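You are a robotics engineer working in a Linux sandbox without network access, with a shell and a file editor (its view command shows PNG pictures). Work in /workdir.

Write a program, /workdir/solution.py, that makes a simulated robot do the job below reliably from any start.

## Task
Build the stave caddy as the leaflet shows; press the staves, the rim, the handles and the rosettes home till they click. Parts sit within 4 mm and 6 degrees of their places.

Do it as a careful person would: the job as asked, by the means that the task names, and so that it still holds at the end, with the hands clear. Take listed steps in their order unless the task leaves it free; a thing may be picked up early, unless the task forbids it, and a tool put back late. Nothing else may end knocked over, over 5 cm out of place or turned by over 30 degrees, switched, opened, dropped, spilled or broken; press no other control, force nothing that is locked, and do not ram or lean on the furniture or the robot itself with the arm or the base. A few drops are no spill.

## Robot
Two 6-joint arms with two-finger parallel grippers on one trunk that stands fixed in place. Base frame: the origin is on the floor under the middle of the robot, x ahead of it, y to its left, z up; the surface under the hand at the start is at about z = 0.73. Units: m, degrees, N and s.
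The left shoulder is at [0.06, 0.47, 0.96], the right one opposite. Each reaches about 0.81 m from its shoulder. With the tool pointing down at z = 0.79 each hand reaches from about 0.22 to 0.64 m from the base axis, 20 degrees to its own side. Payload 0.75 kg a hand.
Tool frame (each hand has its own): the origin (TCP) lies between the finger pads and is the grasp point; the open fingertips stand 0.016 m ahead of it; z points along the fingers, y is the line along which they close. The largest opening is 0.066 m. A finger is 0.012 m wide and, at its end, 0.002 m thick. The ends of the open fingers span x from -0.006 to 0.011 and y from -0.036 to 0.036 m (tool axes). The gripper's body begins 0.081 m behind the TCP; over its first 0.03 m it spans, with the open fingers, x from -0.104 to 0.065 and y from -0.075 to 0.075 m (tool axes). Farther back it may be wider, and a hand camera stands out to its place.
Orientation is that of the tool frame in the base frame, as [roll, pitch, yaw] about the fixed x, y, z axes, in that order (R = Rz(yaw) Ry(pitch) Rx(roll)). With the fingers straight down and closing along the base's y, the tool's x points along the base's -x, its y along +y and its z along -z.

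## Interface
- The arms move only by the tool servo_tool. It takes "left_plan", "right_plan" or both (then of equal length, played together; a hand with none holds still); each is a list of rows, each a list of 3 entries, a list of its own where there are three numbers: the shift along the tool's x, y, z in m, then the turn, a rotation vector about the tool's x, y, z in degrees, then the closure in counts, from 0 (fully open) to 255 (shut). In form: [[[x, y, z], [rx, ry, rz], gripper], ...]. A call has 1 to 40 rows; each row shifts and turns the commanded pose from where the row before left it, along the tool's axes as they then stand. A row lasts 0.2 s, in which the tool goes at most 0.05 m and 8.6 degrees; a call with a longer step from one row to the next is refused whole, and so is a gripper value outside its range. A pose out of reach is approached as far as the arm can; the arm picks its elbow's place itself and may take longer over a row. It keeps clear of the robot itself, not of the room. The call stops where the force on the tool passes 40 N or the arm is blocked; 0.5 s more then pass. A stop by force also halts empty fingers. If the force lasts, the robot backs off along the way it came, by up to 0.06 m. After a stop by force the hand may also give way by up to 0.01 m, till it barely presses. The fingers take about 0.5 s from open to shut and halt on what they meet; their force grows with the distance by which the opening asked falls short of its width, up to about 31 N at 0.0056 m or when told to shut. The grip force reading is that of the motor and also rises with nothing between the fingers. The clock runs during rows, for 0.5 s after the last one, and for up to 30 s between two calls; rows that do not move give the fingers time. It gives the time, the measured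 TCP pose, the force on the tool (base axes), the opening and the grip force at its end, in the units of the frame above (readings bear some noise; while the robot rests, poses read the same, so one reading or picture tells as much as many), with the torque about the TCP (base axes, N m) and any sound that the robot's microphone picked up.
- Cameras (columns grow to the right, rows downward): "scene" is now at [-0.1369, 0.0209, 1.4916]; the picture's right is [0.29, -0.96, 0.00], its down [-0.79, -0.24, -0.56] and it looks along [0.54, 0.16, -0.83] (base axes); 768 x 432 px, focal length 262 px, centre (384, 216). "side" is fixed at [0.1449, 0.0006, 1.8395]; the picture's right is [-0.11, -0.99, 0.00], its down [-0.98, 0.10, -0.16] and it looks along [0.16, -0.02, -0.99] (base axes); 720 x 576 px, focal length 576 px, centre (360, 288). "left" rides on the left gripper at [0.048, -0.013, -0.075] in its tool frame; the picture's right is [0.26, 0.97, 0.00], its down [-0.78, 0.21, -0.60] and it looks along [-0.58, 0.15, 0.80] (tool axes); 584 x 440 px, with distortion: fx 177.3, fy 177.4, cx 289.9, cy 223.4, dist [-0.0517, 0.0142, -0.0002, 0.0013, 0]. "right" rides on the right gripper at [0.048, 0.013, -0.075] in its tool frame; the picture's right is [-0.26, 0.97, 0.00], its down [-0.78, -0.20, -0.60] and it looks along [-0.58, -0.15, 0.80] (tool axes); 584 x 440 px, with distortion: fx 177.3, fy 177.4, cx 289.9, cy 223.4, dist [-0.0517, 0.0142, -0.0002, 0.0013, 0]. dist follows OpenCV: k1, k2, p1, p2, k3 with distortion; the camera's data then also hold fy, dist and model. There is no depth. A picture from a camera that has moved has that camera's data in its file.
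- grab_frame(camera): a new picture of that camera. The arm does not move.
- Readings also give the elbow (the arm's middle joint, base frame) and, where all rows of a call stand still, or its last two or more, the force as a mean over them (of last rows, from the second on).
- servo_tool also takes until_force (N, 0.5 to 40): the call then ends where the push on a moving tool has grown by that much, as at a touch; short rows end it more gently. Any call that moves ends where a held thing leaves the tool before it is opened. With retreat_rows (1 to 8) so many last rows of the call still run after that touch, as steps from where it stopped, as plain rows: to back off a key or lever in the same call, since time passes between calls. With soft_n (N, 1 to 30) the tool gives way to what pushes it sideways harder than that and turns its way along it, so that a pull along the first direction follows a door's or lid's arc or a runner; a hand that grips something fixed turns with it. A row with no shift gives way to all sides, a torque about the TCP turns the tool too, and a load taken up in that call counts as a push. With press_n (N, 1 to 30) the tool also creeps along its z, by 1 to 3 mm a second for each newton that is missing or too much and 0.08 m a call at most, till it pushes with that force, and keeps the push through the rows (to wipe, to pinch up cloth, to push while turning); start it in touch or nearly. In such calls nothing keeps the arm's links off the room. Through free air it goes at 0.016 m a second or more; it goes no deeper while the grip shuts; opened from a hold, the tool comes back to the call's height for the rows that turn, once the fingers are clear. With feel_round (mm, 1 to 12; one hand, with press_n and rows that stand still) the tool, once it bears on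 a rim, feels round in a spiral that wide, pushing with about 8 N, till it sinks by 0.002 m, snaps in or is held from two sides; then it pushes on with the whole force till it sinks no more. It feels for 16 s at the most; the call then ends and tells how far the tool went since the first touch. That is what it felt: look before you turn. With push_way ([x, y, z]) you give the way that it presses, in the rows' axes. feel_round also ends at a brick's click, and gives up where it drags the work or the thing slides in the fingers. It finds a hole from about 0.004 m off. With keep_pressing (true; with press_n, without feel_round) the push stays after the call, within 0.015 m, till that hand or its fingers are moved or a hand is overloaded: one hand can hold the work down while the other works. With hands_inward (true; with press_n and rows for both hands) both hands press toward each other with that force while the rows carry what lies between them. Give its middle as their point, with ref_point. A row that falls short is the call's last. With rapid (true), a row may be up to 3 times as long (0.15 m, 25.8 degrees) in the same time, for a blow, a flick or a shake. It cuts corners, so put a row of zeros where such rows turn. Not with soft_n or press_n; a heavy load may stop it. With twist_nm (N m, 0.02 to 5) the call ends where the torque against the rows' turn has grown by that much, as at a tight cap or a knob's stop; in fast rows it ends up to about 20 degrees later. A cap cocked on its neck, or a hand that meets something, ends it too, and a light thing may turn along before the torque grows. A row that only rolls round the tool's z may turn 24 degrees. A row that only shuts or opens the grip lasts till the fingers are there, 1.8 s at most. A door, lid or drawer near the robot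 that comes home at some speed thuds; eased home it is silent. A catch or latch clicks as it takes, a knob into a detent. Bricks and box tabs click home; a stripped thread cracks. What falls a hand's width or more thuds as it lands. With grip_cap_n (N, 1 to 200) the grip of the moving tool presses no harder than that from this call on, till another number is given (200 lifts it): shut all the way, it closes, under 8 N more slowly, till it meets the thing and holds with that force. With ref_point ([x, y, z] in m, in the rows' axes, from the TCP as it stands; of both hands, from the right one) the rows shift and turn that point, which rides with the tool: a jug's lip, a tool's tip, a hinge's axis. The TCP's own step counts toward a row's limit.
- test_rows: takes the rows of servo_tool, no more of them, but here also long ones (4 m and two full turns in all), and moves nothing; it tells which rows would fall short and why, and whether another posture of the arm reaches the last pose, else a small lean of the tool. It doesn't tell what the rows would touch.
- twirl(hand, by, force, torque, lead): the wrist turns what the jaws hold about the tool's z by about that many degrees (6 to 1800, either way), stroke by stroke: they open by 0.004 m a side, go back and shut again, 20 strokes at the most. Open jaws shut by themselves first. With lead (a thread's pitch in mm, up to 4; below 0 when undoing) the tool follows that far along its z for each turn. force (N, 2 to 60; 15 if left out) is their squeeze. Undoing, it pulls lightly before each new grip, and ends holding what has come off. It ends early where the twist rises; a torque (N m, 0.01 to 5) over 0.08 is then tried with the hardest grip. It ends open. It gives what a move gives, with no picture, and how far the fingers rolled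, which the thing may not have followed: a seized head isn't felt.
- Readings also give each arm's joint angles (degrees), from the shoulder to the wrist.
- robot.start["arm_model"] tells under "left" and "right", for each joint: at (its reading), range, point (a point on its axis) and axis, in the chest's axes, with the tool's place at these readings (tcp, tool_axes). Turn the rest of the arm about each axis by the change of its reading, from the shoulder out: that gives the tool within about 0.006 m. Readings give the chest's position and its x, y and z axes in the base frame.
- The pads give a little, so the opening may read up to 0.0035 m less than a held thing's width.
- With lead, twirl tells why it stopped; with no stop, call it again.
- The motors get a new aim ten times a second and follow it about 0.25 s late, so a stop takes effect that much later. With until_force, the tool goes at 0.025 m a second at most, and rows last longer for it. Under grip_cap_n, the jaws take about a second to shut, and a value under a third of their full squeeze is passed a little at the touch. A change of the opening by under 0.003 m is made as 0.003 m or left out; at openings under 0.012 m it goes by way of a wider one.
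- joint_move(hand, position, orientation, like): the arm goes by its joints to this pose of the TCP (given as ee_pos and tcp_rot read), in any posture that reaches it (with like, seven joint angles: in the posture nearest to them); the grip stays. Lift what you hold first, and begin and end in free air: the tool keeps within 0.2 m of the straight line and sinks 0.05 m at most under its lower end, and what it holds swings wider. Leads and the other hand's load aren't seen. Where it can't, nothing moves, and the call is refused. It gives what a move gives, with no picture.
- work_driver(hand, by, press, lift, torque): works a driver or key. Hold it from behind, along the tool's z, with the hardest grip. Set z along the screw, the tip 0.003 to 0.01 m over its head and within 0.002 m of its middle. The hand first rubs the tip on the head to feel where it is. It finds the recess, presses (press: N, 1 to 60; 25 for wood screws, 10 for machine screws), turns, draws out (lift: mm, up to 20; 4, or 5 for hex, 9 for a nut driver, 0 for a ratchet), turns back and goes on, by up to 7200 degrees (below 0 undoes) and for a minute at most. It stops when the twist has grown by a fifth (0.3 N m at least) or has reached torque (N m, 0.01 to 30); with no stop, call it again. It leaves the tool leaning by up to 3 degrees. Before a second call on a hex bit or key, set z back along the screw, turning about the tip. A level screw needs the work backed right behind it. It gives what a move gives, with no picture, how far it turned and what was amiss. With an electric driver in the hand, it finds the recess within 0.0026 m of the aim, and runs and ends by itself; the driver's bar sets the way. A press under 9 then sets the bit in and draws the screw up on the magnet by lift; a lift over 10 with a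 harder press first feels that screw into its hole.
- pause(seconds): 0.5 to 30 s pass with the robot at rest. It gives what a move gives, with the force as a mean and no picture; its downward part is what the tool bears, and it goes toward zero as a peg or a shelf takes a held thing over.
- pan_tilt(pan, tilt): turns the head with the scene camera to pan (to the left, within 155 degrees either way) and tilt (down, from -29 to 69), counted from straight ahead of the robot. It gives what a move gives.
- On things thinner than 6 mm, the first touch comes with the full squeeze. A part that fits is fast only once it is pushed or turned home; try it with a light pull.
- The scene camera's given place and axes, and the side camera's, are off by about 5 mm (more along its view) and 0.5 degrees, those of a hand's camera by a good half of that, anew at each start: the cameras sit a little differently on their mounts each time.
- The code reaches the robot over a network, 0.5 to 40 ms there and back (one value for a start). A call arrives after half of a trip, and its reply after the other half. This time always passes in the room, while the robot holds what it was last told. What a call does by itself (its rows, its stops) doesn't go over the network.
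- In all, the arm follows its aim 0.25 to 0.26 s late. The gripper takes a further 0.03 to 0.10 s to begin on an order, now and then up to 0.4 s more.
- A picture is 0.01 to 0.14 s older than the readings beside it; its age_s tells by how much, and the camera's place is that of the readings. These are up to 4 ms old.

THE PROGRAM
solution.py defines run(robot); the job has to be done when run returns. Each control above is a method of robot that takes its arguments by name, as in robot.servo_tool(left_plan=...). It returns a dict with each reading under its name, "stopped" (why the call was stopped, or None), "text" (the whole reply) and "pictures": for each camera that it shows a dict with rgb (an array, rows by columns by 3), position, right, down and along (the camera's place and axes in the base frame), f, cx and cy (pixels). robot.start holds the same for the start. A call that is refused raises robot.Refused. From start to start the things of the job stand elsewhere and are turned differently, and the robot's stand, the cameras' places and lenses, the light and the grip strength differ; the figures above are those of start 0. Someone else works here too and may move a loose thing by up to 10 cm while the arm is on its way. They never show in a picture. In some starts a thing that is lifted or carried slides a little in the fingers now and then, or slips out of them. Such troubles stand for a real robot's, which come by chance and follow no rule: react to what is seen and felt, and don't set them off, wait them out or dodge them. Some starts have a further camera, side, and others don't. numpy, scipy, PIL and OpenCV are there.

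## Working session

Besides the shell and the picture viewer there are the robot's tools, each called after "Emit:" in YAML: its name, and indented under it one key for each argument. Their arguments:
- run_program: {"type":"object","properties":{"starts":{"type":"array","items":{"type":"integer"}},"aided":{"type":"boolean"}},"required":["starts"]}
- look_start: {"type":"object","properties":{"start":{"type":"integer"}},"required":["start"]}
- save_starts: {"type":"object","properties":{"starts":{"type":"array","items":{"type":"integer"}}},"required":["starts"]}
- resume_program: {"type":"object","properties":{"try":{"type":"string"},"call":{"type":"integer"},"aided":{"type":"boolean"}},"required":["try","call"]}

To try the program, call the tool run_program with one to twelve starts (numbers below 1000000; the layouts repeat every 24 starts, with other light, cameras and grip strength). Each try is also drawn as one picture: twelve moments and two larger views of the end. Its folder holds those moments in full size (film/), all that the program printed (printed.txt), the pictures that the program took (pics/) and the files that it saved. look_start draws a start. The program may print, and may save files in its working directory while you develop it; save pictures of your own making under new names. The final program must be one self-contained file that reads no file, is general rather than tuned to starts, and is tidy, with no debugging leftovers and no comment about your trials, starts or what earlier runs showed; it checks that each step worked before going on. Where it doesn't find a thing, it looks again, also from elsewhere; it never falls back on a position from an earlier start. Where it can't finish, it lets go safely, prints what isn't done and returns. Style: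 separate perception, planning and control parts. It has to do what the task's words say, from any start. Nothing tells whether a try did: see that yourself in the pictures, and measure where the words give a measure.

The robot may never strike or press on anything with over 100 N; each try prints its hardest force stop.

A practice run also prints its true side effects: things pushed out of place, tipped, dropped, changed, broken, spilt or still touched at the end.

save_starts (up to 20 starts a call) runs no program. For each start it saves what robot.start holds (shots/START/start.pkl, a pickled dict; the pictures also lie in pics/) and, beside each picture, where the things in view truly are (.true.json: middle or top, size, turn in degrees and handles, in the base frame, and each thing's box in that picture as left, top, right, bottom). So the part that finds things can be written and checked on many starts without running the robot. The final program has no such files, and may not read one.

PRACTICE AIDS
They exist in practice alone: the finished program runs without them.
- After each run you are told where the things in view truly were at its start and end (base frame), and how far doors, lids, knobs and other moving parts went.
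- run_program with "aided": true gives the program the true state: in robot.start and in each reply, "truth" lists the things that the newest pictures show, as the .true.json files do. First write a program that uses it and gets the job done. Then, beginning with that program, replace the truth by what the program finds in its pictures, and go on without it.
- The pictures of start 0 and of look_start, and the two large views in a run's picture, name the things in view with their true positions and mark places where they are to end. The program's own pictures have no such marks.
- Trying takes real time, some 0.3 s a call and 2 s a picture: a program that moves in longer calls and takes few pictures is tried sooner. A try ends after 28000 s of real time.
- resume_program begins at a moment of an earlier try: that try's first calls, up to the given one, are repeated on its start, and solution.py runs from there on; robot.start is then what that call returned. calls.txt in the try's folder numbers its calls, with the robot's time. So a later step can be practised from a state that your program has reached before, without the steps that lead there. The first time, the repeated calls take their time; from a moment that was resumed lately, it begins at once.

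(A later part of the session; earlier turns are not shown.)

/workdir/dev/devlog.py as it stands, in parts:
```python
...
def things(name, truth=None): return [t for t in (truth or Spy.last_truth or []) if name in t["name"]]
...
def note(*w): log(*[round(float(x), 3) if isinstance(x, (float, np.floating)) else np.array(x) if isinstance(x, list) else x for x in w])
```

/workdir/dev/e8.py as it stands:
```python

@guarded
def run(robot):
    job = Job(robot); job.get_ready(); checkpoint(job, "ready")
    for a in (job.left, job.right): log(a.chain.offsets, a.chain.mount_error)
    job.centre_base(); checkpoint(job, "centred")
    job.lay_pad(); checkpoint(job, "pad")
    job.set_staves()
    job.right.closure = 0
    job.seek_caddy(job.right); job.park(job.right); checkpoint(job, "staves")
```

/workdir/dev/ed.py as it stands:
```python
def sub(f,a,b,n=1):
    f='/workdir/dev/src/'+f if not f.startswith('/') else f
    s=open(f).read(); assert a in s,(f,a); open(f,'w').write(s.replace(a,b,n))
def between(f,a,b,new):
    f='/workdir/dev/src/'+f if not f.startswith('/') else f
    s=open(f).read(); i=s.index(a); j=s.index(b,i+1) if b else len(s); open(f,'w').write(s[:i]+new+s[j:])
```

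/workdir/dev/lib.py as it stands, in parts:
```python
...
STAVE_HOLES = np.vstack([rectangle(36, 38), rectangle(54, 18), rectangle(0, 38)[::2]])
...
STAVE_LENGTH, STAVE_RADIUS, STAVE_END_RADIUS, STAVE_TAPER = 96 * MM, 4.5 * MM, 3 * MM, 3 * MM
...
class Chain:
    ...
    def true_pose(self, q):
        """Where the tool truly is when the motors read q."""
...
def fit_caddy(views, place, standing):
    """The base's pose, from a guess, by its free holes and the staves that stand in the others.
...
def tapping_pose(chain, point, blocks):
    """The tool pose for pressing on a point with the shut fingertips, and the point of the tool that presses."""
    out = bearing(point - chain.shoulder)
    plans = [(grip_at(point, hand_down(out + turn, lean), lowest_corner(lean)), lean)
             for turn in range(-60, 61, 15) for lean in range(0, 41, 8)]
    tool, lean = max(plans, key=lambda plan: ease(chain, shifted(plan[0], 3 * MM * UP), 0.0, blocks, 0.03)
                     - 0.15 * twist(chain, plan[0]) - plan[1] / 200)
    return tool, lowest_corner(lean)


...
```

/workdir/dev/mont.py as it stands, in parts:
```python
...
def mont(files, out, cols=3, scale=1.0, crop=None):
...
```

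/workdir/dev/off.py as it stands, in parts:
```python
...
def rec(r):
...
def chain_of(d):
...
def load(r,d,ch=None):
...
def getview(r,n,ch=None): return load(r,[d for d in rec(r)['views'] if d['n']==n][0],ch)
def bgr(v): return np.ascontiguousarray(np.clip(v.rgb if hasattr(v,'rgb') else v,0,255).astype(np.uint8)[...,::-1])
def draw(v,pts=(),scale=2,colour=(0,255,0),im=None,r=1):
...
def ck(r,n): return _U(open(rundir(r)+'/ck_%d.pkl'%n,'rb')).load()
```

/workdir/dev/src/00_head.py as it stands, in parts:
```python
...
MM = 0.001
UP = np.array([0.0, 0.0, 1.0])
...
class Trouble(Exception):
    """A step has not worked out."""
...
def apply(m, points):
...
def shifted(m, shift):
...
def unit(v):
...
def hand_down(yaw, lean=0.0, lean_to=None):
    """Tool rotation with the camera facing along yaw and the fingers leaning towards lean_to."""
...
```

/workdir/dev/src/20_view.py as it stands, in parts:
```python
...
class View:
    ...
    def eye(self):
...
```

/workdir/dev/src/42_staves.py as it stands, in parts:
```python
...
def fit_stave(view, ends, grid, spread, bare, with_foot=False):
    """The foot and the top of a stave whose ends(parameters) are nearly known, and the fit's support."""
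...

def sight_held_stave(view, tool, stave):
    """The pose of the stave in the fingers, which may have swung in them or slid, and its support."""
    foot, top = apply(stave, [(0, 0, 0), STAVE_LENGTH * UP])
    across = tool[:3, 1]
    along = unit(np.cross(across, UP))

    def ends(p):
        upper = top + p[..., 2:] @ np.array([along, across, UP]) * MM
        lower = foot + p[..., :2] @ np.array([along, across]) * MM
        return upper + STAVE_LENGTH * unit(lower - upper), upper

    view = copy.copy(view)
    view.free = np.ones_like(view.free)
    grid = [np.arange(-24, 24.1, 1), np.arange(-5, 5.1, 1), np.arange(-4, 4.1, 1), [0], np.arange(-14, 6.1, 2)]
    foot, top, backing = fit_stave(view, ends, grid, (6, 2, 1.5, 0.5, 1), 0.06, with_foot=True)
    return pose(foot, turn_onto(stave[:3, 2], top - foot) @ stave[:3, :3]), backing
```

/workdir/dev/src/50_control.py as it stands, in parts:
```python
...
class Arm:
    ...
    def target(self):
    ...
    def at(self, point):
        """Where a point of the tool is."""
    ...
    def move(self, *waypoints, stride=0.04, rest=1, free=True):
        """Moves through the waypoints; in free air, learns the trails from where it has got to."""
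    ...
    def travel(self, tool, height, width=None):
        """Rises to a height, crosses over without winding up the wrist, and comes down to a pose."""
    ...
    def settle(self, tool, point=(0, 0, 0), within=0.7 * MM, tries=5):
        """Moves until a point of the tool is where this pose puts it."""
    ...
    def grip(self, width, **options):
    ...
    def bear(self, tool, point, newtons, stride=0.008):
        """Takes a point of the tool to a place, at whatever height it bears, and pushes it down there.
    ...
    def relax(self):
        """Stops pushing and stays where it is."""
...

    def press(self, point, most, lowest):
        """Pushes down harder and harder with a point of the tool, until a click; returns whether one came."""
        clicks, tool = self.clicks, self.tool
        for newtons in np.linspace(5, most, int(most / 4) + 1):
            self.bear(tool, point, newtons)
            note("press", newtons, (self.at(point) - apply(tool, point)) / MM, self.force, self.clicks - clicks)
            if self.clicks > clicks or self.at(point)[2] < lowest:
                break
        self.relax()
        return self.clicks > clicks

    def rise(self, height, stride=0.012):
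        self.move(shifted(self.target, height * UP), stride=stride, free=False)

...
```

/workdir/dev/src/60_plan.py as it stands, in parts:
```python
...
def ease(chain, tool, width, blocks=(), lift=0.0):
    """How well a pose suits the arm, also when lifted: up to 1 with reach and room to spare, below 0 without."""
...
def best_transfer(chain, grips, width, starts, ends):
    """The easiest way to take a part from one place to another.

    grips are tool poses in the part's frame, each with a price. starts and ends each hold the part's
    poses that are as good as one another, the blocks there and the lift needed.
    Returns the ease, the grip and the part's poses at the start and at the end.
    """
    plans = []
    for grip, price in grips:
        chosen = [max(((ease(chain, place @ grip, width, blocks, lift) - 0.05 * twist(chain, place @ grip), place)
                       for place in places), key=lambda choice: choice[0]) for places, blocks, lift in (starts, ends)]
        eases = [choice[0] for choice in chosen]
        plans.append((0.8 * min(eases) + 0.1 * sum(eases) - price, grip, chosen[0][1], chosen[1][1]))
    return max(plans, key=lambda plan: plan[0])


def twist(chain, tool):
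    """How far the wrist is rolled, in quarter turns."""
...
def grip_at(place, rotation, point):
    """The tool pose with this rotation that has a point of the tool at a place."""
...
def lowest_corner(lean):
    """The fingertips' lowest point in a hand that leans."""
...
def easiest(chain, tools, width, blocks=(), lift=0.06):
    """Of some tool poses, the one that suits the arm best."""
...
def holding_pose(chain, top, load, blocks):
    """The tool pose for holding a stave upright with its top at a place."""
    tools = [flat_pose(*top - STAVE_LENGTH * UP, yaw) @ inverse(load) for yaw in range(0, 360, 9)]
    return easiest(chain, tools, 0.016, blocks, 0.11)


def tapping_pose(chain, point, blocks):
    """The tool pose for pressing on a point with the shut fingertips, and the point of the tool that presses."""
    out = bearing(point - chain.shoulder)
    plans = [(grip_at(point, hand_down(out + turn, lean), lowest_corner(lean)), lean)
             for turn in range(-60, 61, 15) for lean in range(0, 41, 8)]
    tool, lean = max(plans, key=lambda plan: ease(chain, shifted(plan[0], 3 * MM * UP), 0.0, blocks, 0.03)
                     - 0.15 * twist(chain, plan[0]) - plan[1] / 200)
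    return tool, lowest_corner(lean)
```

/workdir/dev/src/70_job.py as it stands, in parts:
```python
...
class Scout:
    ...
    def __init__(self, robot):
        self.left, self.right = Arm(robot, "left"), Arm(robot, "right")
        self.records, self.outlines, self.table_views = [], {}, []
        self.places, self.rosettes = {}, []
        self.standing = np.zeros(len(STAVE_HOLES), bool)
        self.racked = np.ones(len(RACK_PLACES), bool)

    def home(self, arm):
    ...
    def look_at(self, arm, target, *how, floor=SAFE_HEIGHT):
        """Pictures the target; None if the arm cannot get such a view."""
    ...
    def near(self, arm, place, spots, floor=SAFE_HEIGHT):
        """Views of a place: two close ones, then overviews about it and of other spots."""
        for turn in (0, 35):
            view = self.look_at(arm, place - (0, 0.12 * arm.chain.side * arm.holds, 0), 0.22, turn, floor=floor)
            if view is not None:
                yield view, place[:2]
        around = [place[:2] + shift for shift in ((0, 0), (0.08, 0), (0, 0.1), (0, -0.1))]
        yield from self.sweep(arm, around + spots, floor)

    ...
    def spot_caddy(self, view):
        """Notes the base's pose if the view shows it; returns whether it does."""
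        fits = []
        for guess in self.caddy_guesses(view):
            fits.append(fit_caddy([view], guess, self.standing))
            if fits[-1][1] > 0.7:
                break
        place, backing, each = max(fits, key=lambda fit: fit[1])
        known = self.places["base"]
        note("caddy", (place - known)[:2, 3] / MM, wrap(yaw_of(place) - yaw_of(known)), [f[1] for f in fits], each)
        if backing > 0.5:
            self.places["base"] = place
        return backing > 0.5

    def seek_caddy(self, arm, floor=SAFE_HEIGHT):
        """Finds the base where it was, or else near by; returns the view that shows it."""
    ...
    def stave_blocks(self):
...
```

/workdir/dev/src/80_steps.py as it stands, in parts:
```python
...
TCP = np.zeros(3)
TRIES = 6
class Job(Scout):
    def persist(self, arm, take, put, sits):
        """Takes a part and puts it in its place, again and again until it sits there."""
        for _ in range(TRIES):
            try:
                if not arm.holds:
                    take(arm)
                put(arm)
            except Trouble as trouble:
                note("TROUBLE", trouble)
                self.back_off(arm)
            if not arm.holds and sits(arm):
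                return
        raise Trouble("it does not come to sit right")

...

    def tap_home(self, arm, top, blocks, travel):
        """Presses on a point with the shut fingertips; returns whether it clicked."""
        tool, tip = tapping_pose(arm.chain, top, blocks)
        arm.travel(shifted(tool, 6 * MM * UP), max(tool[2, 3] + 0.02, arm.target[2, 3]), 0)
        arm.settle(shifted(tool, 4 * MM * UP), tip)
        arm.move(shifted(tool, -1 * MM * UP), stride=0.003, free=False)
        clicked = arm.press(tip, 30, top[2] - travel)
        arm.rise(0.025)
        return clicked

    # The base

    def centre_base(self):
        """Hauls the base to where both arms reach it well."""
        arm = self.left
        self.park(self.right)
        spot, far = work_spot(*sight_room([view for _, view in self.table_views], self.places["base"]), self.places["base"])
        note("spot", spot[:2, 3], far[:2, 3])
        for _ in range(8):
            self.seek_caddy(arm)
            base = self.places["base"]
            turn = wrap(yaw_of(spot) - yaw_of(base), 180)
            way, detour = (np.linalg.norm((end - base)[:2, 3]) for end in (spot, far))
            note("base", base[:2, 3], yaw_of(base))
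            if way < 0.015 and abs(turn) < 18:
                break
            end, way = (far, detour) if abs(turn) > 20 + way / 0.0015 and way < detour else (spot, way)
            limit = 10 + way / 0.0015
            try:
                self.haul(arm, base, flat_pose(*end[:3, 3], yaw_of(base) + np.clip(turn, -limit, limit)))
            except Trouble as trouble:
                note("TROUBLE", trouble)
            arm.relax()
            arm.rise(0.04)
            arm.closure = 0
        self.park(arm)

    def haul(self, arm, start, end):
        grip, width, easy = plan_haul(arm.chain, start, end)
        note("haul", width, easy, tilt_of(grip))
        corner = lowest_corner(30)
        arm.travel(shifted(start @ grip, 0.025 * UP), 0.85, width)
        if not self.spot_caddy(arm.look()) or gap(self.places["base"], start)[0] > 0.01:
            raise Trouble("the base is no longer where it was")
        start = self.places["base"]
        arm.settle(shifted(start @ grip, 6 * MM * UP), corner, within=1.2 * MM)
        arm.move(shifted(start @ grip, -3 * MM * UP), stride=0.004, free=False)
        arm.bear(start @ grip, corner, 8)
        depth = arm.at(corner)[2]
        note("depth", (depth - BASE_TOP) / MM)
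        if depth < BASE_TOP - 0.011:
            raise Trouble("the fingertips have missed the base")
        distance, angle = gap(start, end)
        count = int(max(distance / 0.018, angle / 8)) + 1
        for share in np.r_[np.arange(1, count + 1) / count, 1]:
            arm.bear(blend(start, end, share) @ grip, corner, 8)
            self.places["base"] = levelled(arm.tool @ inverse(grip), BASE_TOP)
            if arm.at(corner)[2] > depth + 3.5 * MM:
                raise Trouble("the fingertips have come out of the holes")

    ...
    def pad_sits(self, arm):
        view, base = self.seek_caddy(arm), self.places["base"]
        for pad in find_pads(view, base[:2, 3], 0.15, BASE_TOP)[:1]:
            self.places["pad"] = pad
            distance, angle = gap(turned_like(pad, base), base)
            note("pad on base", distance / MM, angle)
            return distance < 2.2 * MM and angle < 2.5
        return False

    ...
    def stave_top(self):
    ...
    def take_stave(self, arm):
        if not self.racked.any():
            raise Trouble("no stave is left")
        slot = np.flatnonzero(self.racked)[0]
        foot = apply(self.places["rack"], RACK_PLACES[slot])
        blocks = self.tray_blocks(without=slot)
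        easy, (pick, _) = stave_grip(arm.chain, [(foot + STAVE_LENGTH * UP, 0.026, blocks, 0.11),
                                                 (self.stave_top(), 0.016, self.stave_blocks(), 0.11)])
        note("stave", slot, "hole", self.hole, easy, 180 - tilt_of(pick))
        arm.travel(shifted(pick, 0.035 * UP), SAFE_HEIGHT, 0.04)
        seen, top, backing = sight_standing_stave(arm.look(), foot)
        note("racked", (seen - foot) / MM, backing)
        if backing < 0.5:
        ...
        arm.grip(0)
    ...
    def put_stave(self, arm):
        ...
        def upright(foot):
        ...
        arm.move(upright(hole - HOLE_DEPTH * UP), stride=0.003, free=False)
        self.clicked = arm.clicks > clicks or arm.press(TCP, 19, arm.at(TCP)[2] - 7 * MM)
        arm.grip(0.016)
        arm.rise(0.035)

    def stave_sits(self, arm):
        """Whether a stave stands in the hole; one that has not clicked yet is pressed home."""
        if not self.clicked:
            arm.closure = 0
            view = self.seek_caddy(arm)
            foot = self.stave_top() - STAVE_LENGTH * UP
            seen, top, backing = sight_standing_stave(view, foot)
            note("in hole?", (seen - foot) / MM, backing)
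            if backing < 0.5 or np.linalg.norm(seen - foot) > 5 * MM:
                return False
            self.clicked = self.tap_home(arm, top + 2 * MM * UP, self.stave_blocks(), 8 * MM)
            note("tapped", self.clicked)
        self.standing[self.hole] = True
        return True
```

```bash
cd /workdir/runs; awk -F'[][]' '$2>=363 && $2<=374' 019_start0/log.txt | cut -c1-150; awk -F'[][]' '$2>=432' 019_start0/log.txt | cut -c1-150 | head -24;  echo; grep -v -e "press" -e checkpoint -e racked -e "1\.\] \[" 019_start23/log.txt | cut -c1-130 | sed -n 1,75p
```

```text
[363] try 0 0 [ 0.55 -0.17  3.02] [ 0.22 -0.46 -4.7 ]
[365] press 5.0 [-1.06 -0.45 -0.31] [ 0.   0.3 -0.7] 0
[366] press 8.5 [-1.48 -0.54 -0.73] [ 0.9 -0.3  0.2] 0
[367] press 12.0 [-1.17 -1.24 -3.07] [0.1 0.6 7. ] 0
[368] press 15.5 [-0.82 -0.31 -3.61] [-0.1  0.2 17.4] 0
[369] press 19.0 [-2.78 -4.07 -9.95] [-1.8 -1.6 16.3] 0
[374] caddy [-0.09  0.17] -0.143 [0.85] [0.92 0.85 1.   0.9  0.86 0.78 1.   0.85 0.73 0.57]
[374] in hole? [0.63 8.18 0.  ] 0.409
[374] stave 8 hole 9 1.0 15.0
[432] try 0 0 [ 0.24 -0.35  2.94] [ 0.75  0.06 -5.59]
[434] press 5.0 [ 0.13  0.12 -0.67] [-1.1 -1.1  6.7] 0
[435] press 8.5 [ 0.47 -0.08 -0.81] [-0.7 -1.9 10.7] 0
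[436]    >> heard: snap
[436] press 12.0 [ 0.34 -0.24 -1.5 ] [ 1.4  2.  14.5] 1
[439] checkpoint stave
[439] TROUBLE no stave is left
[444] caddy [-0.12  0.17] 0.206 [0.87] [0.95 0.81 1.   0.87 0.91 0.77 0.99 0.85 0.7  0.86]
[444] in hole? [ 8.53 -0.21  0.  ] 0.476
[444] TROUBLE no stave is left
[449] caddy [-0.08  0.12] -0.021 [0.85] [0.91 0.84 1.   0.91 0.83 0.67 0.97 0.9  0.68 0.82]
[449] in hole? [8.28 0.58 0.  ] 0.364
[449] TROUBLE no stave is left
[454] caddy [ 0.11 -0.18] 0.042 [0.88] [0.95 0.81 0.95 0.89 0.9  0.76 0.98 0.8  0.87 0.84]
[454] in hole? [8.02 0.54 0.  ] 0.455
[454] TROUBLE no stave is left
[459] caddy [0.02 0.05] -0.112 [0.88] [0.9  0.91 1.   0.85 0.92 0.78 0.93 0.85 0.82 0.88]
[459] in hole? [8.47 0.76 0.  ] 0.473
[459] TROUBLE no stave is left
[464] caddy [-0.21  0.25] 0.044 [0.86] [0.94 0.79 1.   0.89 0.8  0.8  0.94 0.82 0.76 0.84]
[464] in hole? [7.73 0.5  0.  ] 0.41
[464] TROUBLE no stave is left
[469] caddy [ 0.12 -0.47] 0.039 [0.88] [0.93 0.89 1.   0.89 0.85 0.8  0.92 0.84 0.82 0.89]
[469] in hole? [8.38 0.59 0.  ] 0.377

[49] rack [ 0.59 -0.33] [0.49 0.62 0.57 0.55 0.42 0.52 0.59 0.54 0.65 0.6 ]
[49] [ 1.35  0.3  -0.49 -2.86 -0.44  0.64] [ 1.39  0.52 -1.41 -0.01  0.02 -0.06]
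[49] [-2.06 -0.09  0.05  4.1   1.34 -2.56] [-4.83 -0.6   3.4  -0.32 -0.31 -0.1 ]
[50] spot [ 0.35 -0.05] [ 0.44 -0.05]
[52] base [ 0.56 -0.  ] 14.71
[52] haul 0.056 0.863 144.0
[61] depth -1.512
[79] caddy [ 9.51 16.54] 19.292 [0.15 1.  ] [1. 1. 1. 1. 1. 1. 1. 1. 1. 1.]
[79] base [ 0.35 -0.04] 7.819
[84] pad grip [ 444.7  -477.37  737.1 ] 0.732 0.0 [-24.    0.   19.6]
[91] pad width 0.057 [0.43 1.21 1.84]
[102] pad on base 2.111 0.469
[102] stave 0 hole 0 1.0 15.0
[112] held [ 0.99  0.78 -1.77] 0.111 0.898
[112] caddy [-0.21  0.04] -0.015 [0.99] [0.45 0.88 1.   1.   0.61 1.   1.   1.   1.   1.  ]
[119] try 0 0 [-0.04 -0.32  3.83] [ 1.6   1.43 -5.51]
[124]    >> heard: snap
[127] stave 1 hole 4 0.82 15.0
[136] caddy [-0.85 -0.03] 0.306 [0.99] [0.88 1.   1.   1.   1.   1.   1.   1.   1.   1.  ]
[138] held [-0.42 -0.37 -0.13] 1.702 0.787
[138] caddy [0.06 0.38] -0.078 [0.99] [0.3  0.93 1.   1.   1.   1.   1.   1.   1.   1.  ]
[145] try 0 0 [-0.61  1.43  3.18] [ 0.77  0.39 -4.91]
[156] caddy [ 0.8 -1.6] -0.659 [0.96] [0.89 1.   1.   1.   0.75 1.   1.   1.   1.   1.  ]
[156] in hole? [1.82 0.52 0.  ] 0.955
[167]    >> heard: snap
[169] tapped True
[169] stave 2 hole 8 1.0 15.0
[178] caddy [0.39 0.65] 0.139 [0.98] [0.   0.95 1.   1.   0.91 1.   1.   1.   1.   1.  ]
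[180] held [ 1.14  1.98 -3.44] 0.356 0.829
[180] caddy [0.08 0.15] -0.025 [0.98] [0.   0.85 1.   1.   0.76 1.   1.   1.   1.   1.  ]
[187] try 0 0 [0.3  1.18 4.33] [ 0.36  0.48 -4.86]
[193]    >> heard: snap
[196] stave 3 hole 7 1.0 15.0
[205] caddy [ 0.26 -0.74] 0.107 [0.98] [0.   1.   1.   1.   0.89 1.   1.   1.   0.9  1.  ]
[207] held [ 0.76  1.58 -2.14] 0.287 0.792
[207] caddy [-0.29  0.5 ] -0.095 [0.97] [0.3  0.79 1.   1.   0.3  1.   1.   1.   1.   1.  ]
[214] try 0 0 [0.66 0.75 3.75] [ 0.07 -1.02 -7.35]
[225] caddy [-0.42 -0.37] -0.084 [0.92] [0.82 0.95 1.   1.   0.82 1.   1.   0.64 0.85 1.  ]
[225] in hole? [1.07 0.02 0.  ] 0.962
[239] tapped False
[239] stave 4 hole 1 1.0 15.0
[246] caddy [0.7  0.06] 0.096 [0.92] [0.   0.94 1.   1.   0.9  1.   1.   0.64 0.83 1.  ]
[248] held [ 1.18  1.91 -1.54] 0.294 0.826
[248] caddy [-0.29  0.34] 0.045 [0.97] [0.   0.88 1.   1.   0.3  1.   1.   0.81 1.   1.  ]
[255] try 0 0 [-0.09  0.47  3.24] [ 1.12  0.52 -5.97]
[266] caddy [-0.4  -0.72] -0.067 [0.91] [0.9  0.6  1.   1.   1.   1.   1.   0.73 0.9  1.  ]
[266] in hole? [-0.42  0.7   0.  ] 0.859
[276]    >> heard: snap
[278] tapped True
[278] stave 5 hole 3 1.0 15.0
[286] caddy [0.46 0.5 ] 0.017 [0.93] [0.   0.93 1.   1.   0.92 1.   1.   0.59 0.91 1.  ]
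[288] held [ 0.61  0.34 -2.24] 0.908 0.815
[288] caddy [ 0.08 -0.02] 0.045 [0.98] [0.15 0.83 1.   1.   0.15 1.   1.   1.   1.   1.  ]
[295] try 0 0 [-2.13 -1.19  0.42] [ 0.68  1.16 -1.8 ]
[301] try -2 0 [1.35 2.04 3.51] [-0.02 -0.1  -1.68]
[307] try 2 0 [-0.33  0.67  4.03] [ 1.1   2.03 -4.17]
[312]    >> heard: snap
[315] stave 6 hole 5 1.0 15.0
[324] caddy [-0.44 -0.41] -0.611 [0.91] [0.   0.87 1.   0.86 0.91 1.   1.   0.64 0.91 1.  ]
[326] held [ 0.73  2.82 -3.49] 0.272 0.872
[326] caddy [-0.18  0.08] 0.036 [0.9] [0.   0.95 1.   0.75 0.76 1.   1.   0.55 1.   1.  ]
[331] try 0 0 [-0.43  0.25  3.23] [-0.2  -0.38 -6.34]
[342] caddy [-0.56 -1.1 ] 0.082 [0.86] [0.92 0.78 1.   0.86 0.86 0.6  1.   0.72 0.81 1.  ]
[342] in hole? [ 0.25 -7.51  0.  ] 0.368
[342] stave 7 hole 5 1.0 15.0
[353] caddy [0.47 0.72] 0.026 [0.87] [0.   0.92 1.   0.86 0.95 0.67 1.   0.57 0.87 1.  ]
[355] held [ 1.42  2.86 -3.04] 0.404 0.828
[355] caddy [0.05 0.15] 0.046 [0.84] [0.   0.84 1.   0.78 0.61 0.57 1.   0.59 1.   1.  ]
[362] try 0 0 [-0.37 -1.65  2.41] [-0.5   0.49 -2.09]
[368] try -2 0 [0.02 0.31 2.62] [-0.22  0.43 -2.17]
[373] try 2 0 [0.18 0.25 3.41] [ 2.17  2.55 -2.06]
[379] try 0 2 [0.1  2.76 5.63] [-3.52  1.98 -2.07]
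[385] try 0 -2 [-0.92 -1.72  3.36] [ 2.35 -0.38 -1.87]
[391] try -4 0 [ 1.29 -0.39  2.51] [-0.09 -2.48 -2.19]
[396] try 4 0 [0.06 0.39 2.94] [ 2.68  6.19 -2.08]
```

```bash
cd /workdir/runs; for r in 019_start0 019_start23; do grep -e "press" -e "stave [0-9]" -e "in hole" -e tapped $r/log.txt | grep -v -e "press 5.0" -e "press 8.5" | cut -c1-100 | sed 's/  */ /g' | head -62; echo; done
```

```text
[124] stave 0 hole 0 0.95 20.0
[146] press 12.0 [ 0.12 -0.74 -0.62] [-1.2 -2.5 14.1] 0
[147] press 15.5 [ 0.01 -1.43 -2.56] [-1.7 -0.7 16.2] 1
[150] stave 1 hole 4 0.878 15.0
[174] stave 2 hole 8 1.0 15.0
[200] stave 3 hole 1 1.0 15.0
[222] press 12.0 [-0.33 -0.7 -0.84] [-0.5 -0.1 12.8] 0
[223] press 15.5 [-0.12 -0.6 -1.34] [ 0.4 0.7 15.5] 0
[224] press 19.0 [-0.5 -1.36 -4.04] [ 0.3 1.1 17.2] 0
[229] in hole? [-0.28 1.38 0. ] 0.903
[239] press 12.143 [ 1.09 -0.82 -0.3 ] [2.1 4.3 6.8] 0
[240] press 15.714 [ 0.15 -2.97 -0.3 ] [-1.7 -4.5 8.1] 0
[241] press 19.286 [ 1.84 0.22 -0.29] [ 1. 3.2 11.5] 0
[242] press 22.857 [-0.72 -2.02 -0.21] [-0.4 -1.9 15.2] 0
[243] press 26.429 [ 0.05 -1.2 -0.23] [ 0.4 -0.8 17.2] 0
[244] press 30.0 [-0.29 -1. -1.01] [-0.5 -0.8 20.4] 1
[246] tapped True
[246] stave 4 hole 7 1.0 15.0
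[268] press 12.0 [-1.65 -2.73 -0.43] [ 0.1 -0.2 8.2] 0
[269] press 15.5 [-1.52 -2.75 -0.32] [ 0.1 -0.7 8.5] 0
[270] press 19.0 [-0.44 -1.51 -0.3 ] [-1.1 -2.4 9.7] 0
[275] in hole? [ 0.7 -0.02 0. ] 0.834
[284] press 12.143 [-0.46 -0.83 -0.29] [-0.7 -2.4 13.8] 0
[285] press 15.714 [ 0.66 0.23 -0.08] [ 1.1 0.9 17.2] 0
[286] press 19.286 [-1.01 -1.86 -0.19] [-1.6 -2.2 19.8] 0
[287] press 22.857 [ 0.25 -0.28 -0.98] [ 0.3 0. 24.1] 1
[289] tapped True
[289] stave 5 hole 5 1.0 15.0
[309] press 12.0 [ 0.48 -1.36 -1.92] [-1. -0.8 14.5] 0
[310] press 15.5 [ 0.08 -1.14 -3.01] [-0.2 0.5 17.3] 1
[313] stave 6 hole 3 1.0 15.0
[345] press 12.0 [ 0.24 0.08 -1.62] [ 2. 0.6 10.6] 1
[348] stave 7 hole 9 1.0 15.0
[367] press 12.0 [-1.17 -1.24 -3.07] [0.1 0.6 7. ] 0
[368] press 15.5 [-0.82 -0.31 -3.61] [-0.1 0.2 17.4] 0
[369] press 19.0 [-2.78 -4.07 -9.95] [-1.8 -1.6 16.3] 0
[374] in hole? [0.63 8.18 0. ] 0.409
[374] stave 8 hole 9 1.0 15.0
[399] press 12.0 [-0.53 -1.63 -4.33] [-0.5 0.6 17.7] 0
[400] press 15.5 [ -3.23 -5.25 -14.17] [ 0.2 1.8 17. ] 0
[405] in hole? [-0.06 0.31 0. ] 0.864
[415] press 12.143 [-0.88 0.29 0.11] [-1.4 -1.5 18.7] 0
[416] press 15.714 [-1.35 -1.17 -0.62] [-0.9 -1.3 22.7] 1
[418] tapped True
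[418] stave 9 hole 6 1.0 15.0
[436] press 12.0 [ 0.34 -0.24 -1.5 ] [ 1.4 2. 14.5] 1
[444] in hole? [ 8.53 -0.21 0. ] 0.476
[449] in hole? [8.28 0.58 0. ] 0.364
[454] in hole? [8.02 0.54 0. ] 0.455
[459] in hole? [8.47 0.76 0. ] 0.473
[464] in hole? [7.73 0.5 0. ] 0.41
[469] in hole? [8.38 0.59 0. ] 0.377

[102] stave 0 hole 0 1.0 15.0
[123] press 12.0 [ 0.04 0.86 -0.35] [ 1.5 0.4 14.8] 0
[124] press 15.5 [-0.55 -0.4 -1.42] [ 3.2 1.5 18.6] 1
[127] stave 1 hole 4 0.82 15.0
[149] press 12.0 [ 0.05 -1.31 0.11] [-0.6 1.5 5.1] 0
[150] press 15.5 [-0.07 -1.72 0.09] [-0.4 1.8 9. ] 0
[151] press 19.0 [-0.58 -1.6 -0.03] [ 0. 1.4 10.3] 0
[156] in hole? [1.82 0.52 0. ] 0.955
[166] press 12.143 [-1.99 -2.18 -2.75] [-3. -4.8 3.8] 0
[167] press 15.714 [ 0.17 0.84 -3.99] [-3.1 -4. 17.4] 1
[169] tapped True
[169] stave 2 hole 8 1.0 15.0
[191] press 12.0 [ 0.45 -0.45 -1.52] [ 0.4 1.8 15.5] 0
[192] press 15.5 [-0.43 -1.49 -2.07] [-1. 0.9 16.9] 0
[193] press 19.0 [-0.83 -1.66 -3.14] [-1.6 -0.6 18.9] 1
[196] stave 3 hole 7 1.0 15.0
[218] press 12.0 [-0.6 -1.35 -0.58] [-0.9 0.4 14.5] 0
[219] press 15.5 [-0.51 -0.58 -1.08] [ 1.4 1.8 18.2] 0
[220] press 19.0 [-1.61 -2.55 -3.37] [ 0. 2.3 18.3] 0
[225] in hole? [1.07 0.02 0. ] 0.962
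[232] press 12.143 [ 0.65 -0.48 0.08] [1.6 2.3 6. ] 0
[233] press 15.714 [-0.36 -0.05 -0.26] [ 1. 1.1 10.6] 0
[234] press 19.286 [-0.23 -1.3 -0.16] [ 0.7 -0.8 11.9] 0
[235] press 22.857 [ 0.1 -0.56 -0.2 ] [ 1.7 2.3 16.5] 0
[236] press 26.429 [-0.41 -1.6 -0.47] [-1.1 -2.2 18.1] 0
[237] press 30.0 [ 0.43 -0.66 -0.61] [ 0.1 -0.5 20.8] 0
[239] tapped False
[239] stave 4 hole 1 1.0 15.0
[259] press 12.0 [-0.49 -1.04 -0.16] [1.3 3. 6.3] 0
[260] press 15.5 [-0.56 -0.95 -0.16] [0.4 1. 9.7] 0
[261] press 19.0 [-0.69 -1.15 -0.27] [ 0.3 0.2 11.7] 0
[266] in hole? [-0.42 0.7 0. ] 0.859
[273] press 12.143 [ 0.55 -0.35 0.03] [0.3 1.5 7.3] 0
[274] press 15.714 [-0.26 -0.91 -0.2 ] [-0.8 -1.2 8.6] 0
[275] press 19.286 [-0.02 -0.59 -0.31] [-0.3 -0.2 12.8] 0
[276] press 22.857 [ 0.38 -0.05 -1.04] [ 0.6 2.1 16. ] 1
[278] tapped True
[278] stave 5 hole 3 1.0 15.0
[311] press 12.0 [-1.08 -0.23 -2.81] [-0.1 0. 13.8] 0
[312] press 15.5 [-1.26 -0.48 -3.93] [ 2.9 1.7 15.9] 1
[315] stave 6 hole 5 1.0 15.0
[335] press 12.0 [ 0.79 0.04 -1.13] [-0.4 1.1 16.2] 0
[336] press 15.5 [-0.61 -1.95 -1.76] [-1.1 -0.3 17.6] 0
[337] press 19.0 [-0.59 -1.85 -2.16] [-1.5 -0.7 19.8] 0
[342] in hole? [ 0.25 -7.51 0. ] 0.368
[342] stave 7 hole 5 1.0 15.0
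```

```bash
cd /workdir/dev; cat > q.py <<'E'
from off import *
ims=[]
for r,n in (('019_start0',358),('019_start0',374),('019_start0',383),('019_start23',326),('019_start23',342),('019_start23',355)):
    v=getview(r,n); ims.append(draw(v,(),2)[0:560,330:890])
mont(ims,'/workdir/v/a.png',3,0.9)
for r,a,b in (('019_start0',361,373),('019_start23',329,341)):
  R=rec(r); ch=chain_of(R['views'][-1])
  for x in R['notes']:
    if a<=x[1]<=b: print(x[1],ch.true_pose(x[5])[:3,3]*1000,x[10],x[11])
E
python q.py
```

```text
361 [341.26 -15.9  842.73] [ 1.   1.4 -1. ] 0.0076
362 [341.88 -15.85 843.51] [ 1.2  2.9 -0.9] 0.0076
363 [341.49 -16.1  835.79] [-0.8 -1.1  1.4] 0.0076
364 [341.93 -15.83 829.78] [0.1 1.  0.3] 0.0076
365 [340.87 -16.28 829.46] [ 0.   0.3 -0.7] 0.0076
366 [340.45 -16.37 829.05] [ 0.9 -0.3  0.2] 0.0076
367 [340.76 -17.08 826.71] [0.1 0.6 7. ] 0.0075
368 [341.11 -16.14 826.17] [-0.1  0.2 17.4] 0.0076
369 [339.15 -19.9  819.83] [-1.8 -1.6 16.3] 0.0076
370 [339.04 -19.8  820.23] [0.7 2.  0.7] 0.0075
371 [338.84 -19.78 820.24] [ 1.   1.7 -0.1] 0.0155
372 [338.43 -20.06 853.12] [ 0.   0.7 -2.3] 0.0155
373 [364.81  30.26 887.74] [-2.8 -5.8  0.3] 0.0658
329 [293.48 -29.68 845.4 ] [-0.2 -0.6  0.8] 0.0074
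330 [293.49 -29.79 845.19] [-0.4 -0.4  0. ] 0.0074
331 [293.91 -30.48 835.62] [0.3 0.5 2. ] 0.0074
332 [294.11 -30.25 829.52] [-0.3 -0.2  0.6] 0.0074
333 [294.99 -30.17 828.82] [-2.3 -2.5  5.7] 0.0074
334 [294.54 -30.34 828.64] [ 0.3 -0.5 10.7] 0.0074
335 [294.91 -30.22 828.39] [-0.4  1.1 16.2] 0.0074
336 [293.51 -32.2  827.76] [-1.1 -0.3 17.6] 0.0074
337 [293.52 -32.11 827.36] [-1.5 -0.7 19.8] 0.0074
338 [293.6  -32.2  827.86] [-0.8 -0.4  1.6] 0.0074
339 [294.32 -31.74 828.33] [-0.6 -1.2  0.3] 0.0165
340 [293.46 -32.92 861.31] [-0.1 -0.2 -1.4] 0.0165
341 [375.95 -30.65 891.87] [-3.5 -5.  -1. ] 0.0659
```

View /workdir/v/a.png

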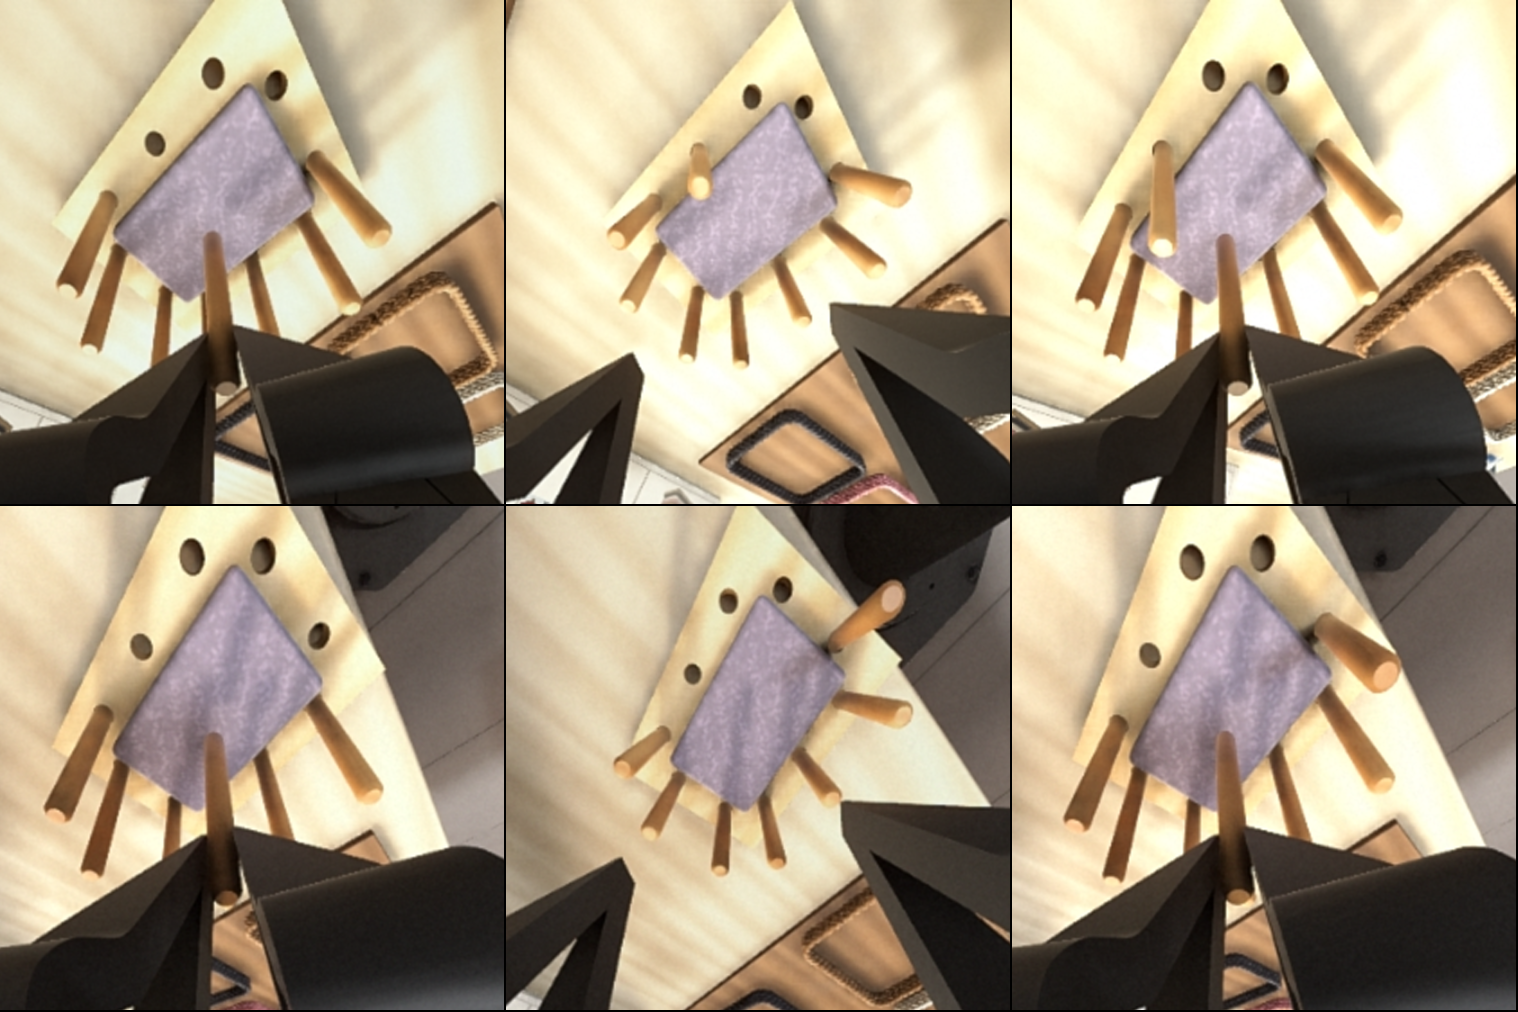

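```bash
cd /workdir/dev; python - <<'E'
from ed import *
between('50_control.py','    def press(self','    def rise','''    def press(self, tool, point, most, give):
        """Pushes down at a pose, harder and harder, until a click; returns whether one came.

        It ends without one at the most force, or when the point has sunk by more than give.
        """
        clicks, lowest = self.clicks, self.at(point)[2] - give
        for newtons in np.arange(4, most + 13, 3):
            self.bear(tool, point, newtons)
            note("press", newtons, (self.at(point) - apply(tool, point)) / MM, self.force, self.clicks - clicks)
            if self.clicks > clicks or self.force[2] > most or self.at(point)[2] < lowest:
                break
        self.relax()
        return self.clicks > clicks

''')
sub('42_staves.py','def sight_held_stave','''def sight_loose_stave(view, foot):
    """Foot, top and support of a stave that stands in the hole with this foot, and may lean."""
    def ends(shift):
        lean = shift @ np.eye(3)[:2] * MM
        return foot + 0 * lean, foot + STAVE_LENGTH * unit(lean + STAVE_LENGTH * UP)

    return fit_stave(view, ends, [np.arange(-14, 14.1, 0.75)] * 2, (8, 8), 0.2)


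def sight_held_stave''')
between('80_steps.py','    def tap_home','    # The base','''    def tap_home(self, arm, point, place, blocks, give):
        """Sets the shut fingertips on a point, draws it over its place and presses; returns whether it clicked."""
        tool, tip = tapping_pose(arm.chain, point, blocks)
        arm.travel(shifted(tool, 6 * MM * UP), max(tool[2, 3] + 0.02, arm.target[2, 3]), 0)
        arm.settle(shifted(tool, 4 * MM * UP), tip, within=MM)
        arm.move(shifted(tool, -3 * MM * UP), stride=0.003, free=False)
        arm.bear(tool, tip, 5)
        clicked = arm.press(shifted(tool, place - point), tip, 31, give)
        arm.rise(0.025)
        return clicked

''')
between('80_steps.py','        arm.travel(shifted(start @ grip, 0.025','        arm.settle','        arm.travel(shifted(start @ grip, 6 * MM * UP), 0.85, width)\n')
sub('80_steps.py','''        for _ in range(TRIES):
            try:
                if not arm''','''        for self.tries in range(TRIES):
            try:
                if not arm''')
sub('80_steps.py','return distance < 2.2 * MM and angle < 2.5','return max(distance / MM, angle) < 1.4 + 0.4 * self.tries')
sub('80_steps.py','arm.press(TCP, 19, arm.at(TCP)[2] - 7 * MM)\n        arm.grip(0.016)','arm.press(upright(hole), TCP, 14, 6 * MM)\n        arm.grip(0.02)')
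between('80_steps.py','            arm.closure = 0\n            view = self.seek_caddy(arm)\n            foot','        self.standing[self.hole] = True','''            arm.closure = 0
            view = self.seek_caddy(arm)
            _, top, backing = sight_loose_stave(view, self.stave_top() - (STAVE_LENGTH - MM) * UP)
            note("in hole?", (top - self.stave_top()) / MM, backing, self.marks[self.hole])
            if backing < 0.55:
                return False
            self.clicked = self.tap_home(arm, top, self.stave_top(), self.stave_blocks(), 6 * MM)
            note("tapped", self.clicked)
''')
sub('70_job.py','''            self.places["base"] = place
        return backing''','''            self.places["base"], self.marks = place, each
        return backing''')
sub('60_plan.py','''    plans = [(grip_at(point, hand_down(out + turn, lean), lowest_corner(lean)), lean)
             for turn in range(-60, 61, 15) for lean in range(0, 41, 8)]
    tool, lean = max(plans, key=lambda plan: ease(chain, shifted(plan[0], 3 * MM * UP), 0.0, blocks, 0.03)
                     - 0.15 * twist(chain, plan[0]) - plan[1] / 200)
    return tool, lowest_corner(lean)''','''    plans = []
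    for turn, lean in itertools.product(range(-60, 61, 15), range(0, 41, 8)):
        tip = lowest_corner(lean) * [0.6, 0, 1]
        tool = grip_at(point, hand_down(out + turn, lean), tip)
        easy = ease(chain, shifted(tool, 6 * MM * UP), 0.0, blocks, 0.03)
        plans.append((easy - 0.15 * twist(chain, tool) - lean / 150, tool, tip))
    return max(plans, key=lambda plan: plan[0])[1:]''')
sub('60_plan.py','return easiest(chain, tools, 0.016, blocks, 0.11)','return easiest(chain, tools, 0.02, blocks, 0.11)')
sub('80_steps.py','(self.stave_top(), 0.016, self','(self.stave_top(), 0.02, self')
E
./build.sh devlog.py e8.py; cat > q.py <<'E'
from off import *
for r,n,cn,h in (('019_start0',374,348,9),('019_start23',342,315,5),('019_start0',229,200,1),('019_start0',444,439,2),('019_start0',464,439,2),('019_start23',156,127,4),('019_start23',225,196,7)):
    v=getview(r,n); j=ck(r,cn); b,s,e=fit_caddy([v],j.places['base'],j.standing)
    out=[]
    for k in np.flatnonzero(~j.standing):
        foot=apply(b,STAVE_HOLES[k])-0.011*UP
        f,t,bk=sight_loose_stave(v,foot); out.append('%s%d:%.2f/%.2f'%('*' if k==h else '',k,bk,e[k]))
        if k==h: o=(t-f)[:2]*1000
    print(r,n,o,out)
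E
python q.py
```

```text
019_start0 374 [0.43 8.26] ['2:0.58/1.00', '6:0.56/1.00', '*9:0.80/0.56']
019_start23 342 [ 0.51 -7.69] ['2:0.55/1.00', '*5:0.79/0.59', '6:0.38/1.00', '9:0.72/1.00']
019_start0 229 [-0.12  0.87] ['*1:0.88/0.57', '2:0.58/1.00', '3:0.58/1.00', '5:0.33/1.00', '6:0.31/1.00', '7:0.23/1.00', '9:0.23/1.00']
019_start0 444 [ 8.43 -0.46] ['*2:0.51/1.00']
019_start0 464 [7.87 0.39] ['*2:0.70/1.00']
019_start23 156 [1.42 0.05] ['1:0.30/1.00', '2:0.43/1.00', '3:0.30/1.00', '*4:1.00/0.70', '5:0.17/1.00', '6:0.62/1.00', '7:0.39/1.00', '8:0.33/1.00', '9:0.71/1.00']
019_start23 225 [ 0.57 -0.02] ['1:0.28/0.95', '2:0.65/1.00', '3:0.34/1.00', '5:0.22/1.00', '6:0.36/1.00', '*7:0.96/0.64', '9:0.70/1.00']
```

```bash
cd /workdir/dev; python - <<'E'
from ed import *
between('80_steps.py','    def stave_sits',None,'''    def stave_sits(self, arm):
        """Whether a stave stands in the hole; one that has not clicked yet is pressed home."""
        firm = 0
        for _ in range(TRIES):
            if self.clicked or firm == 2:
                self.standing[self.hole] = True
                return True
            arm.closure = 0
            view = self.seek_caddy(arm)
            if self.marks[self.hole] > 0.85:
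                return False
            _, top, backing = sight_loose_stave(view, self.stave_top() - (STAVE_LENGTH - MM) * UP)
            note("in hole?", (top - self.stave_top()) / MM, backing, self.marks[self.hole])
            self.clicked, bore = self.tap_home(arm, top, self.stave_top(), self.stave_blocks(), 6 * MM)
            firm += bore
            note("tapped", self.clicked, bore)
        raise Trouble("a stave cannot be pressed home")
''')
sub('80_steps.py','''presses; returns whether it clicked."""''','''presses.

        Returns whether it clicked, and whether it bore the fingertips to the end.
        """''')
sub('80_steps.py','''        arm.rise(0.025)
        return clicked
''','''        bore = arm.at(tip)[2] > point[2] - give
        arm.rise(0.025)
        return clicked, bore
''')
sub('70_job.py','''        for turn in (0, 35):
            view = self.look_at(arm, place - (''','''        for _ in range(2):
            self.looks += 1
            turn = (0, 30, -30)[self.looks % 3]
            view = self.look_at(arm, place - (''')
sub('70_job.py','        self.places, self.rosettes = {}, []\n','        self.places, self.rosettes = {}, []\n        self.looks = 0\n')
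E
./build.sh devlog.py e8.py; cat > q.py <<'E'
from off import *
ims=[]
for s in (0,1,9,17):
    r='008_start%d'%s; ds=[d for d in rec(r)['views'] if d['hand']=='left'][-7:]
    ims+=[bgr(load(r,d))[:350] for d in (ds[0],ds[3],ds[5])]
mont(ims,'/workdir/v/a.png',3,0.9)
print(things('band',ds[0]['truth'])[:2])
E
python q.py
```

```text
[{'name': 'plaited band', 'centre': [0.45, 0.1, 0.747], 'size': [0.135, 0.103, 0.018], 'yaw': 98.0, 'tilt': 0, 'foot_top_z': [0.738, 0.756]}, {'name': 'plaited band', 'centre': [0.237, 0.321, 0.747], 'size': [0.135, 0.103, 0.018], 'yaw': -88.0, 'tilt': 0, 'foot_top_z': [0.738, 0.756]}]
```

Emit:
run_program:
  starts: [0,23]
  aided: true

```text
start 0: the program ran to its end; ended at 951 s after 584 calls; force stops 0; side effects: none; picture: runs/020_start0/film.png
truly, at the start (base frame, m): drilled caddy base middle [0.343, 0.019, 0.739], turned -5.0 degrees; lining pad middle [0.28, -0.36, 0.745], turned -90.0 degrees; plaited band middle [0.466, 0.233, 0.747], turned -86.0 degrees; plaited band middle [0.296, 0.382, 0.747], turned -86.0 degrees; plaited band middle [0.456, 0.393, 0.747], turned -86.0 degrees; plaited band middle [0.307, 0.223, 0.747], turned -86.0 degrees; wooden stave middle [0.475, -0.175, 0.786], turned -90.0 degrees; wooden stave middle [0.475, -0.225, 0.786], turned -90.0 degrees; wooden stave middle [0.475, -0.275, 0.786], turned -90.0 degrees; wooden stave middle [0.475, -0.325, 0.786], turned -90.0 degrees; wooden stave middle [0.475, -0.375, 0.786], turned -90.0 degrees; wooden stave middle [0.52, -0.175, 0.786], turned -90.0 degrees; wooden stave middle [0.52, -0.225, 0.786], turned -90.0 degrees; wooden stave middle [0.52, -0.275, 0.786], turned -90.0 degrees; wooden stave middle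 [0.52, -0.325, 0.786], turned -90.0 degrees; wooden stave middle [0.52, -0.375, 0.786], turned -90.0 degrees
truly, at the end (base frame, m): drilled caddy base middle [0.307, -0.019, 0.739], turned -12.0 degrees; lining pad middle [0.305, -0.02, 0.755], turned 169.0 degrees; plaited band middle [0.466, 0.233, 0.747], turned -86.0 degrees; plaited band middle [0.296, 0.382, 0.747], turned -86.0 degrees; plaited band middle [0.456, 0.393, 0.747], turned -86.0 degrees; plaited band middle [0.307, 0.223, 0.747], turned -86.0 degrees; wooden stave middle [0.351, 0.011, 0.784], turned -76.0 degrees; wooden stave middle [0.343, 0.14, 0.734], turned 86.0 degrees; wooden stave middle [0.364, -0.013, 0.784], turned -30.0 degrees; wooden stave middle [0.315, 0.018, 0.784], turned -28.0 degrees; wooden stave middle [0.28, 0.026, 0.784], turned -34.0 degrees; wooden stave middle [0.258, 0.01, 0.784], turned -61.0 degrees; wooden stave middle [0.356, -0.048, 0.784], turned -57.0 degrees; wooden stave middle [0.335, -0.064, 0.784], turned -52.0 degrees; wooden stave middle [0.251, -0.025, 0.784], turned -43.0 degrees; wooden stave middle [0.299, -0.056, 0.784], turned -47.0 degrees
e 1493, in persist
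    raise Trouble("it does not come to sit right")
<run_path>.Trouble: it does not come to sit right

start 23: the program ran to its end; ended at 310 s after 295 calls; force stops 0; side effects: none; picture: runs/020_start23/film.png
truly, at the start (base frame, m): drilled caddy base middle [0.563, -0.001, 0.739], turned 15.0 degrees; lining pad middle [0.449, -0.475, 0.745], turned 132.0 degrees; plaited band middle [0.594, 0.187, 0.747], turned -3.0 degrees; plaited band middle [0.41, 0.345, 0.747], turned -90.0 degrees; plaited band middle [0.641, 0.336, 0.747], turned -2.0 degrees; plaited band middle [0.41, 0.185, 0.747], turned -90.0 degrees; wooden stave middle [0.555, -0.234, 0.786], turned -82.0 degrees; wooden stave middle [0.562, -0.284, 0.786], turned -82.0 degrees; wooden stave middle [0.569, -0.333, 0.786], turned -82.0 degrees; wooden stave middle [0.575, -0.383, 0.786], turned -82.0 degrees; wooden stave middle [0.582, -0.433, 0.786], turned -82.0 degrees; wooden stave middle [0.6, -0.228, 0.786], turned -82.0 degrees; wooden stave middle [0.606, -0.278, 0.786], turned -82.0 degrees; wooden stave middle [0.613, -0.327, 0.786], turned -82.0 degrees; wooden stave middle [0.62, -0.377, 0.786], turned -82.0 degrees; wooden stave middle [0.626, -0.427, 0.786], turned -82.0 degrees
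truly, at the end (base frame, m): drilled caddy base middle [0.355, -0.048, 0.739], turned -8.0 degrees; lining pad middle [0.396, -0.14, 0.737], turned -175.0 degrees; plaited band middle [0.594, 0.187, 0.747], turned -3.0 degrees; plaited band middle [0.41, 0.345, 0.747], turned -90.0 degrees; plaited band middle [0.641, 0.336, 0.747], turned -2.0 degrees; plaited band middle [0.41, 0.185, 0.747], turned -90.0 degrees; wooden stave middle [0.555, -0.234, 0.786], turned -82.0 degrees; wooden stave middle [0.562, -0.284, 0.786], turned -82.0 degrees; wooden stave middle [0.569, -0.333, 0.786], turned -82.0 degrees; wooden stave middle [0.575, -0.383, 0.786], turned -82.0 degrees; wooden stave middle [0.582, -0.433, 0.786], turned -82.0 degrees; wooden stave middle [0.6, -0.228, 0.786], turned -82.0 degrees; wooden stave middle [0.606, -0.278, 0.786], turned -82.0 degrees; wooden stave middle [0.613, -0.327, 0.786], turned -82.0 degrees; wooden stave middle [0.62, -0.377, 0.786], turned -82.0 degrees; wooden stave middle [0.626, -0.427, 0.786], turned -82.0 degrees
line 1440, in seek_caddy
    raise Trouble("the base is not to be seen")
<run_path>.Trouble: the base is not to be seen
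```

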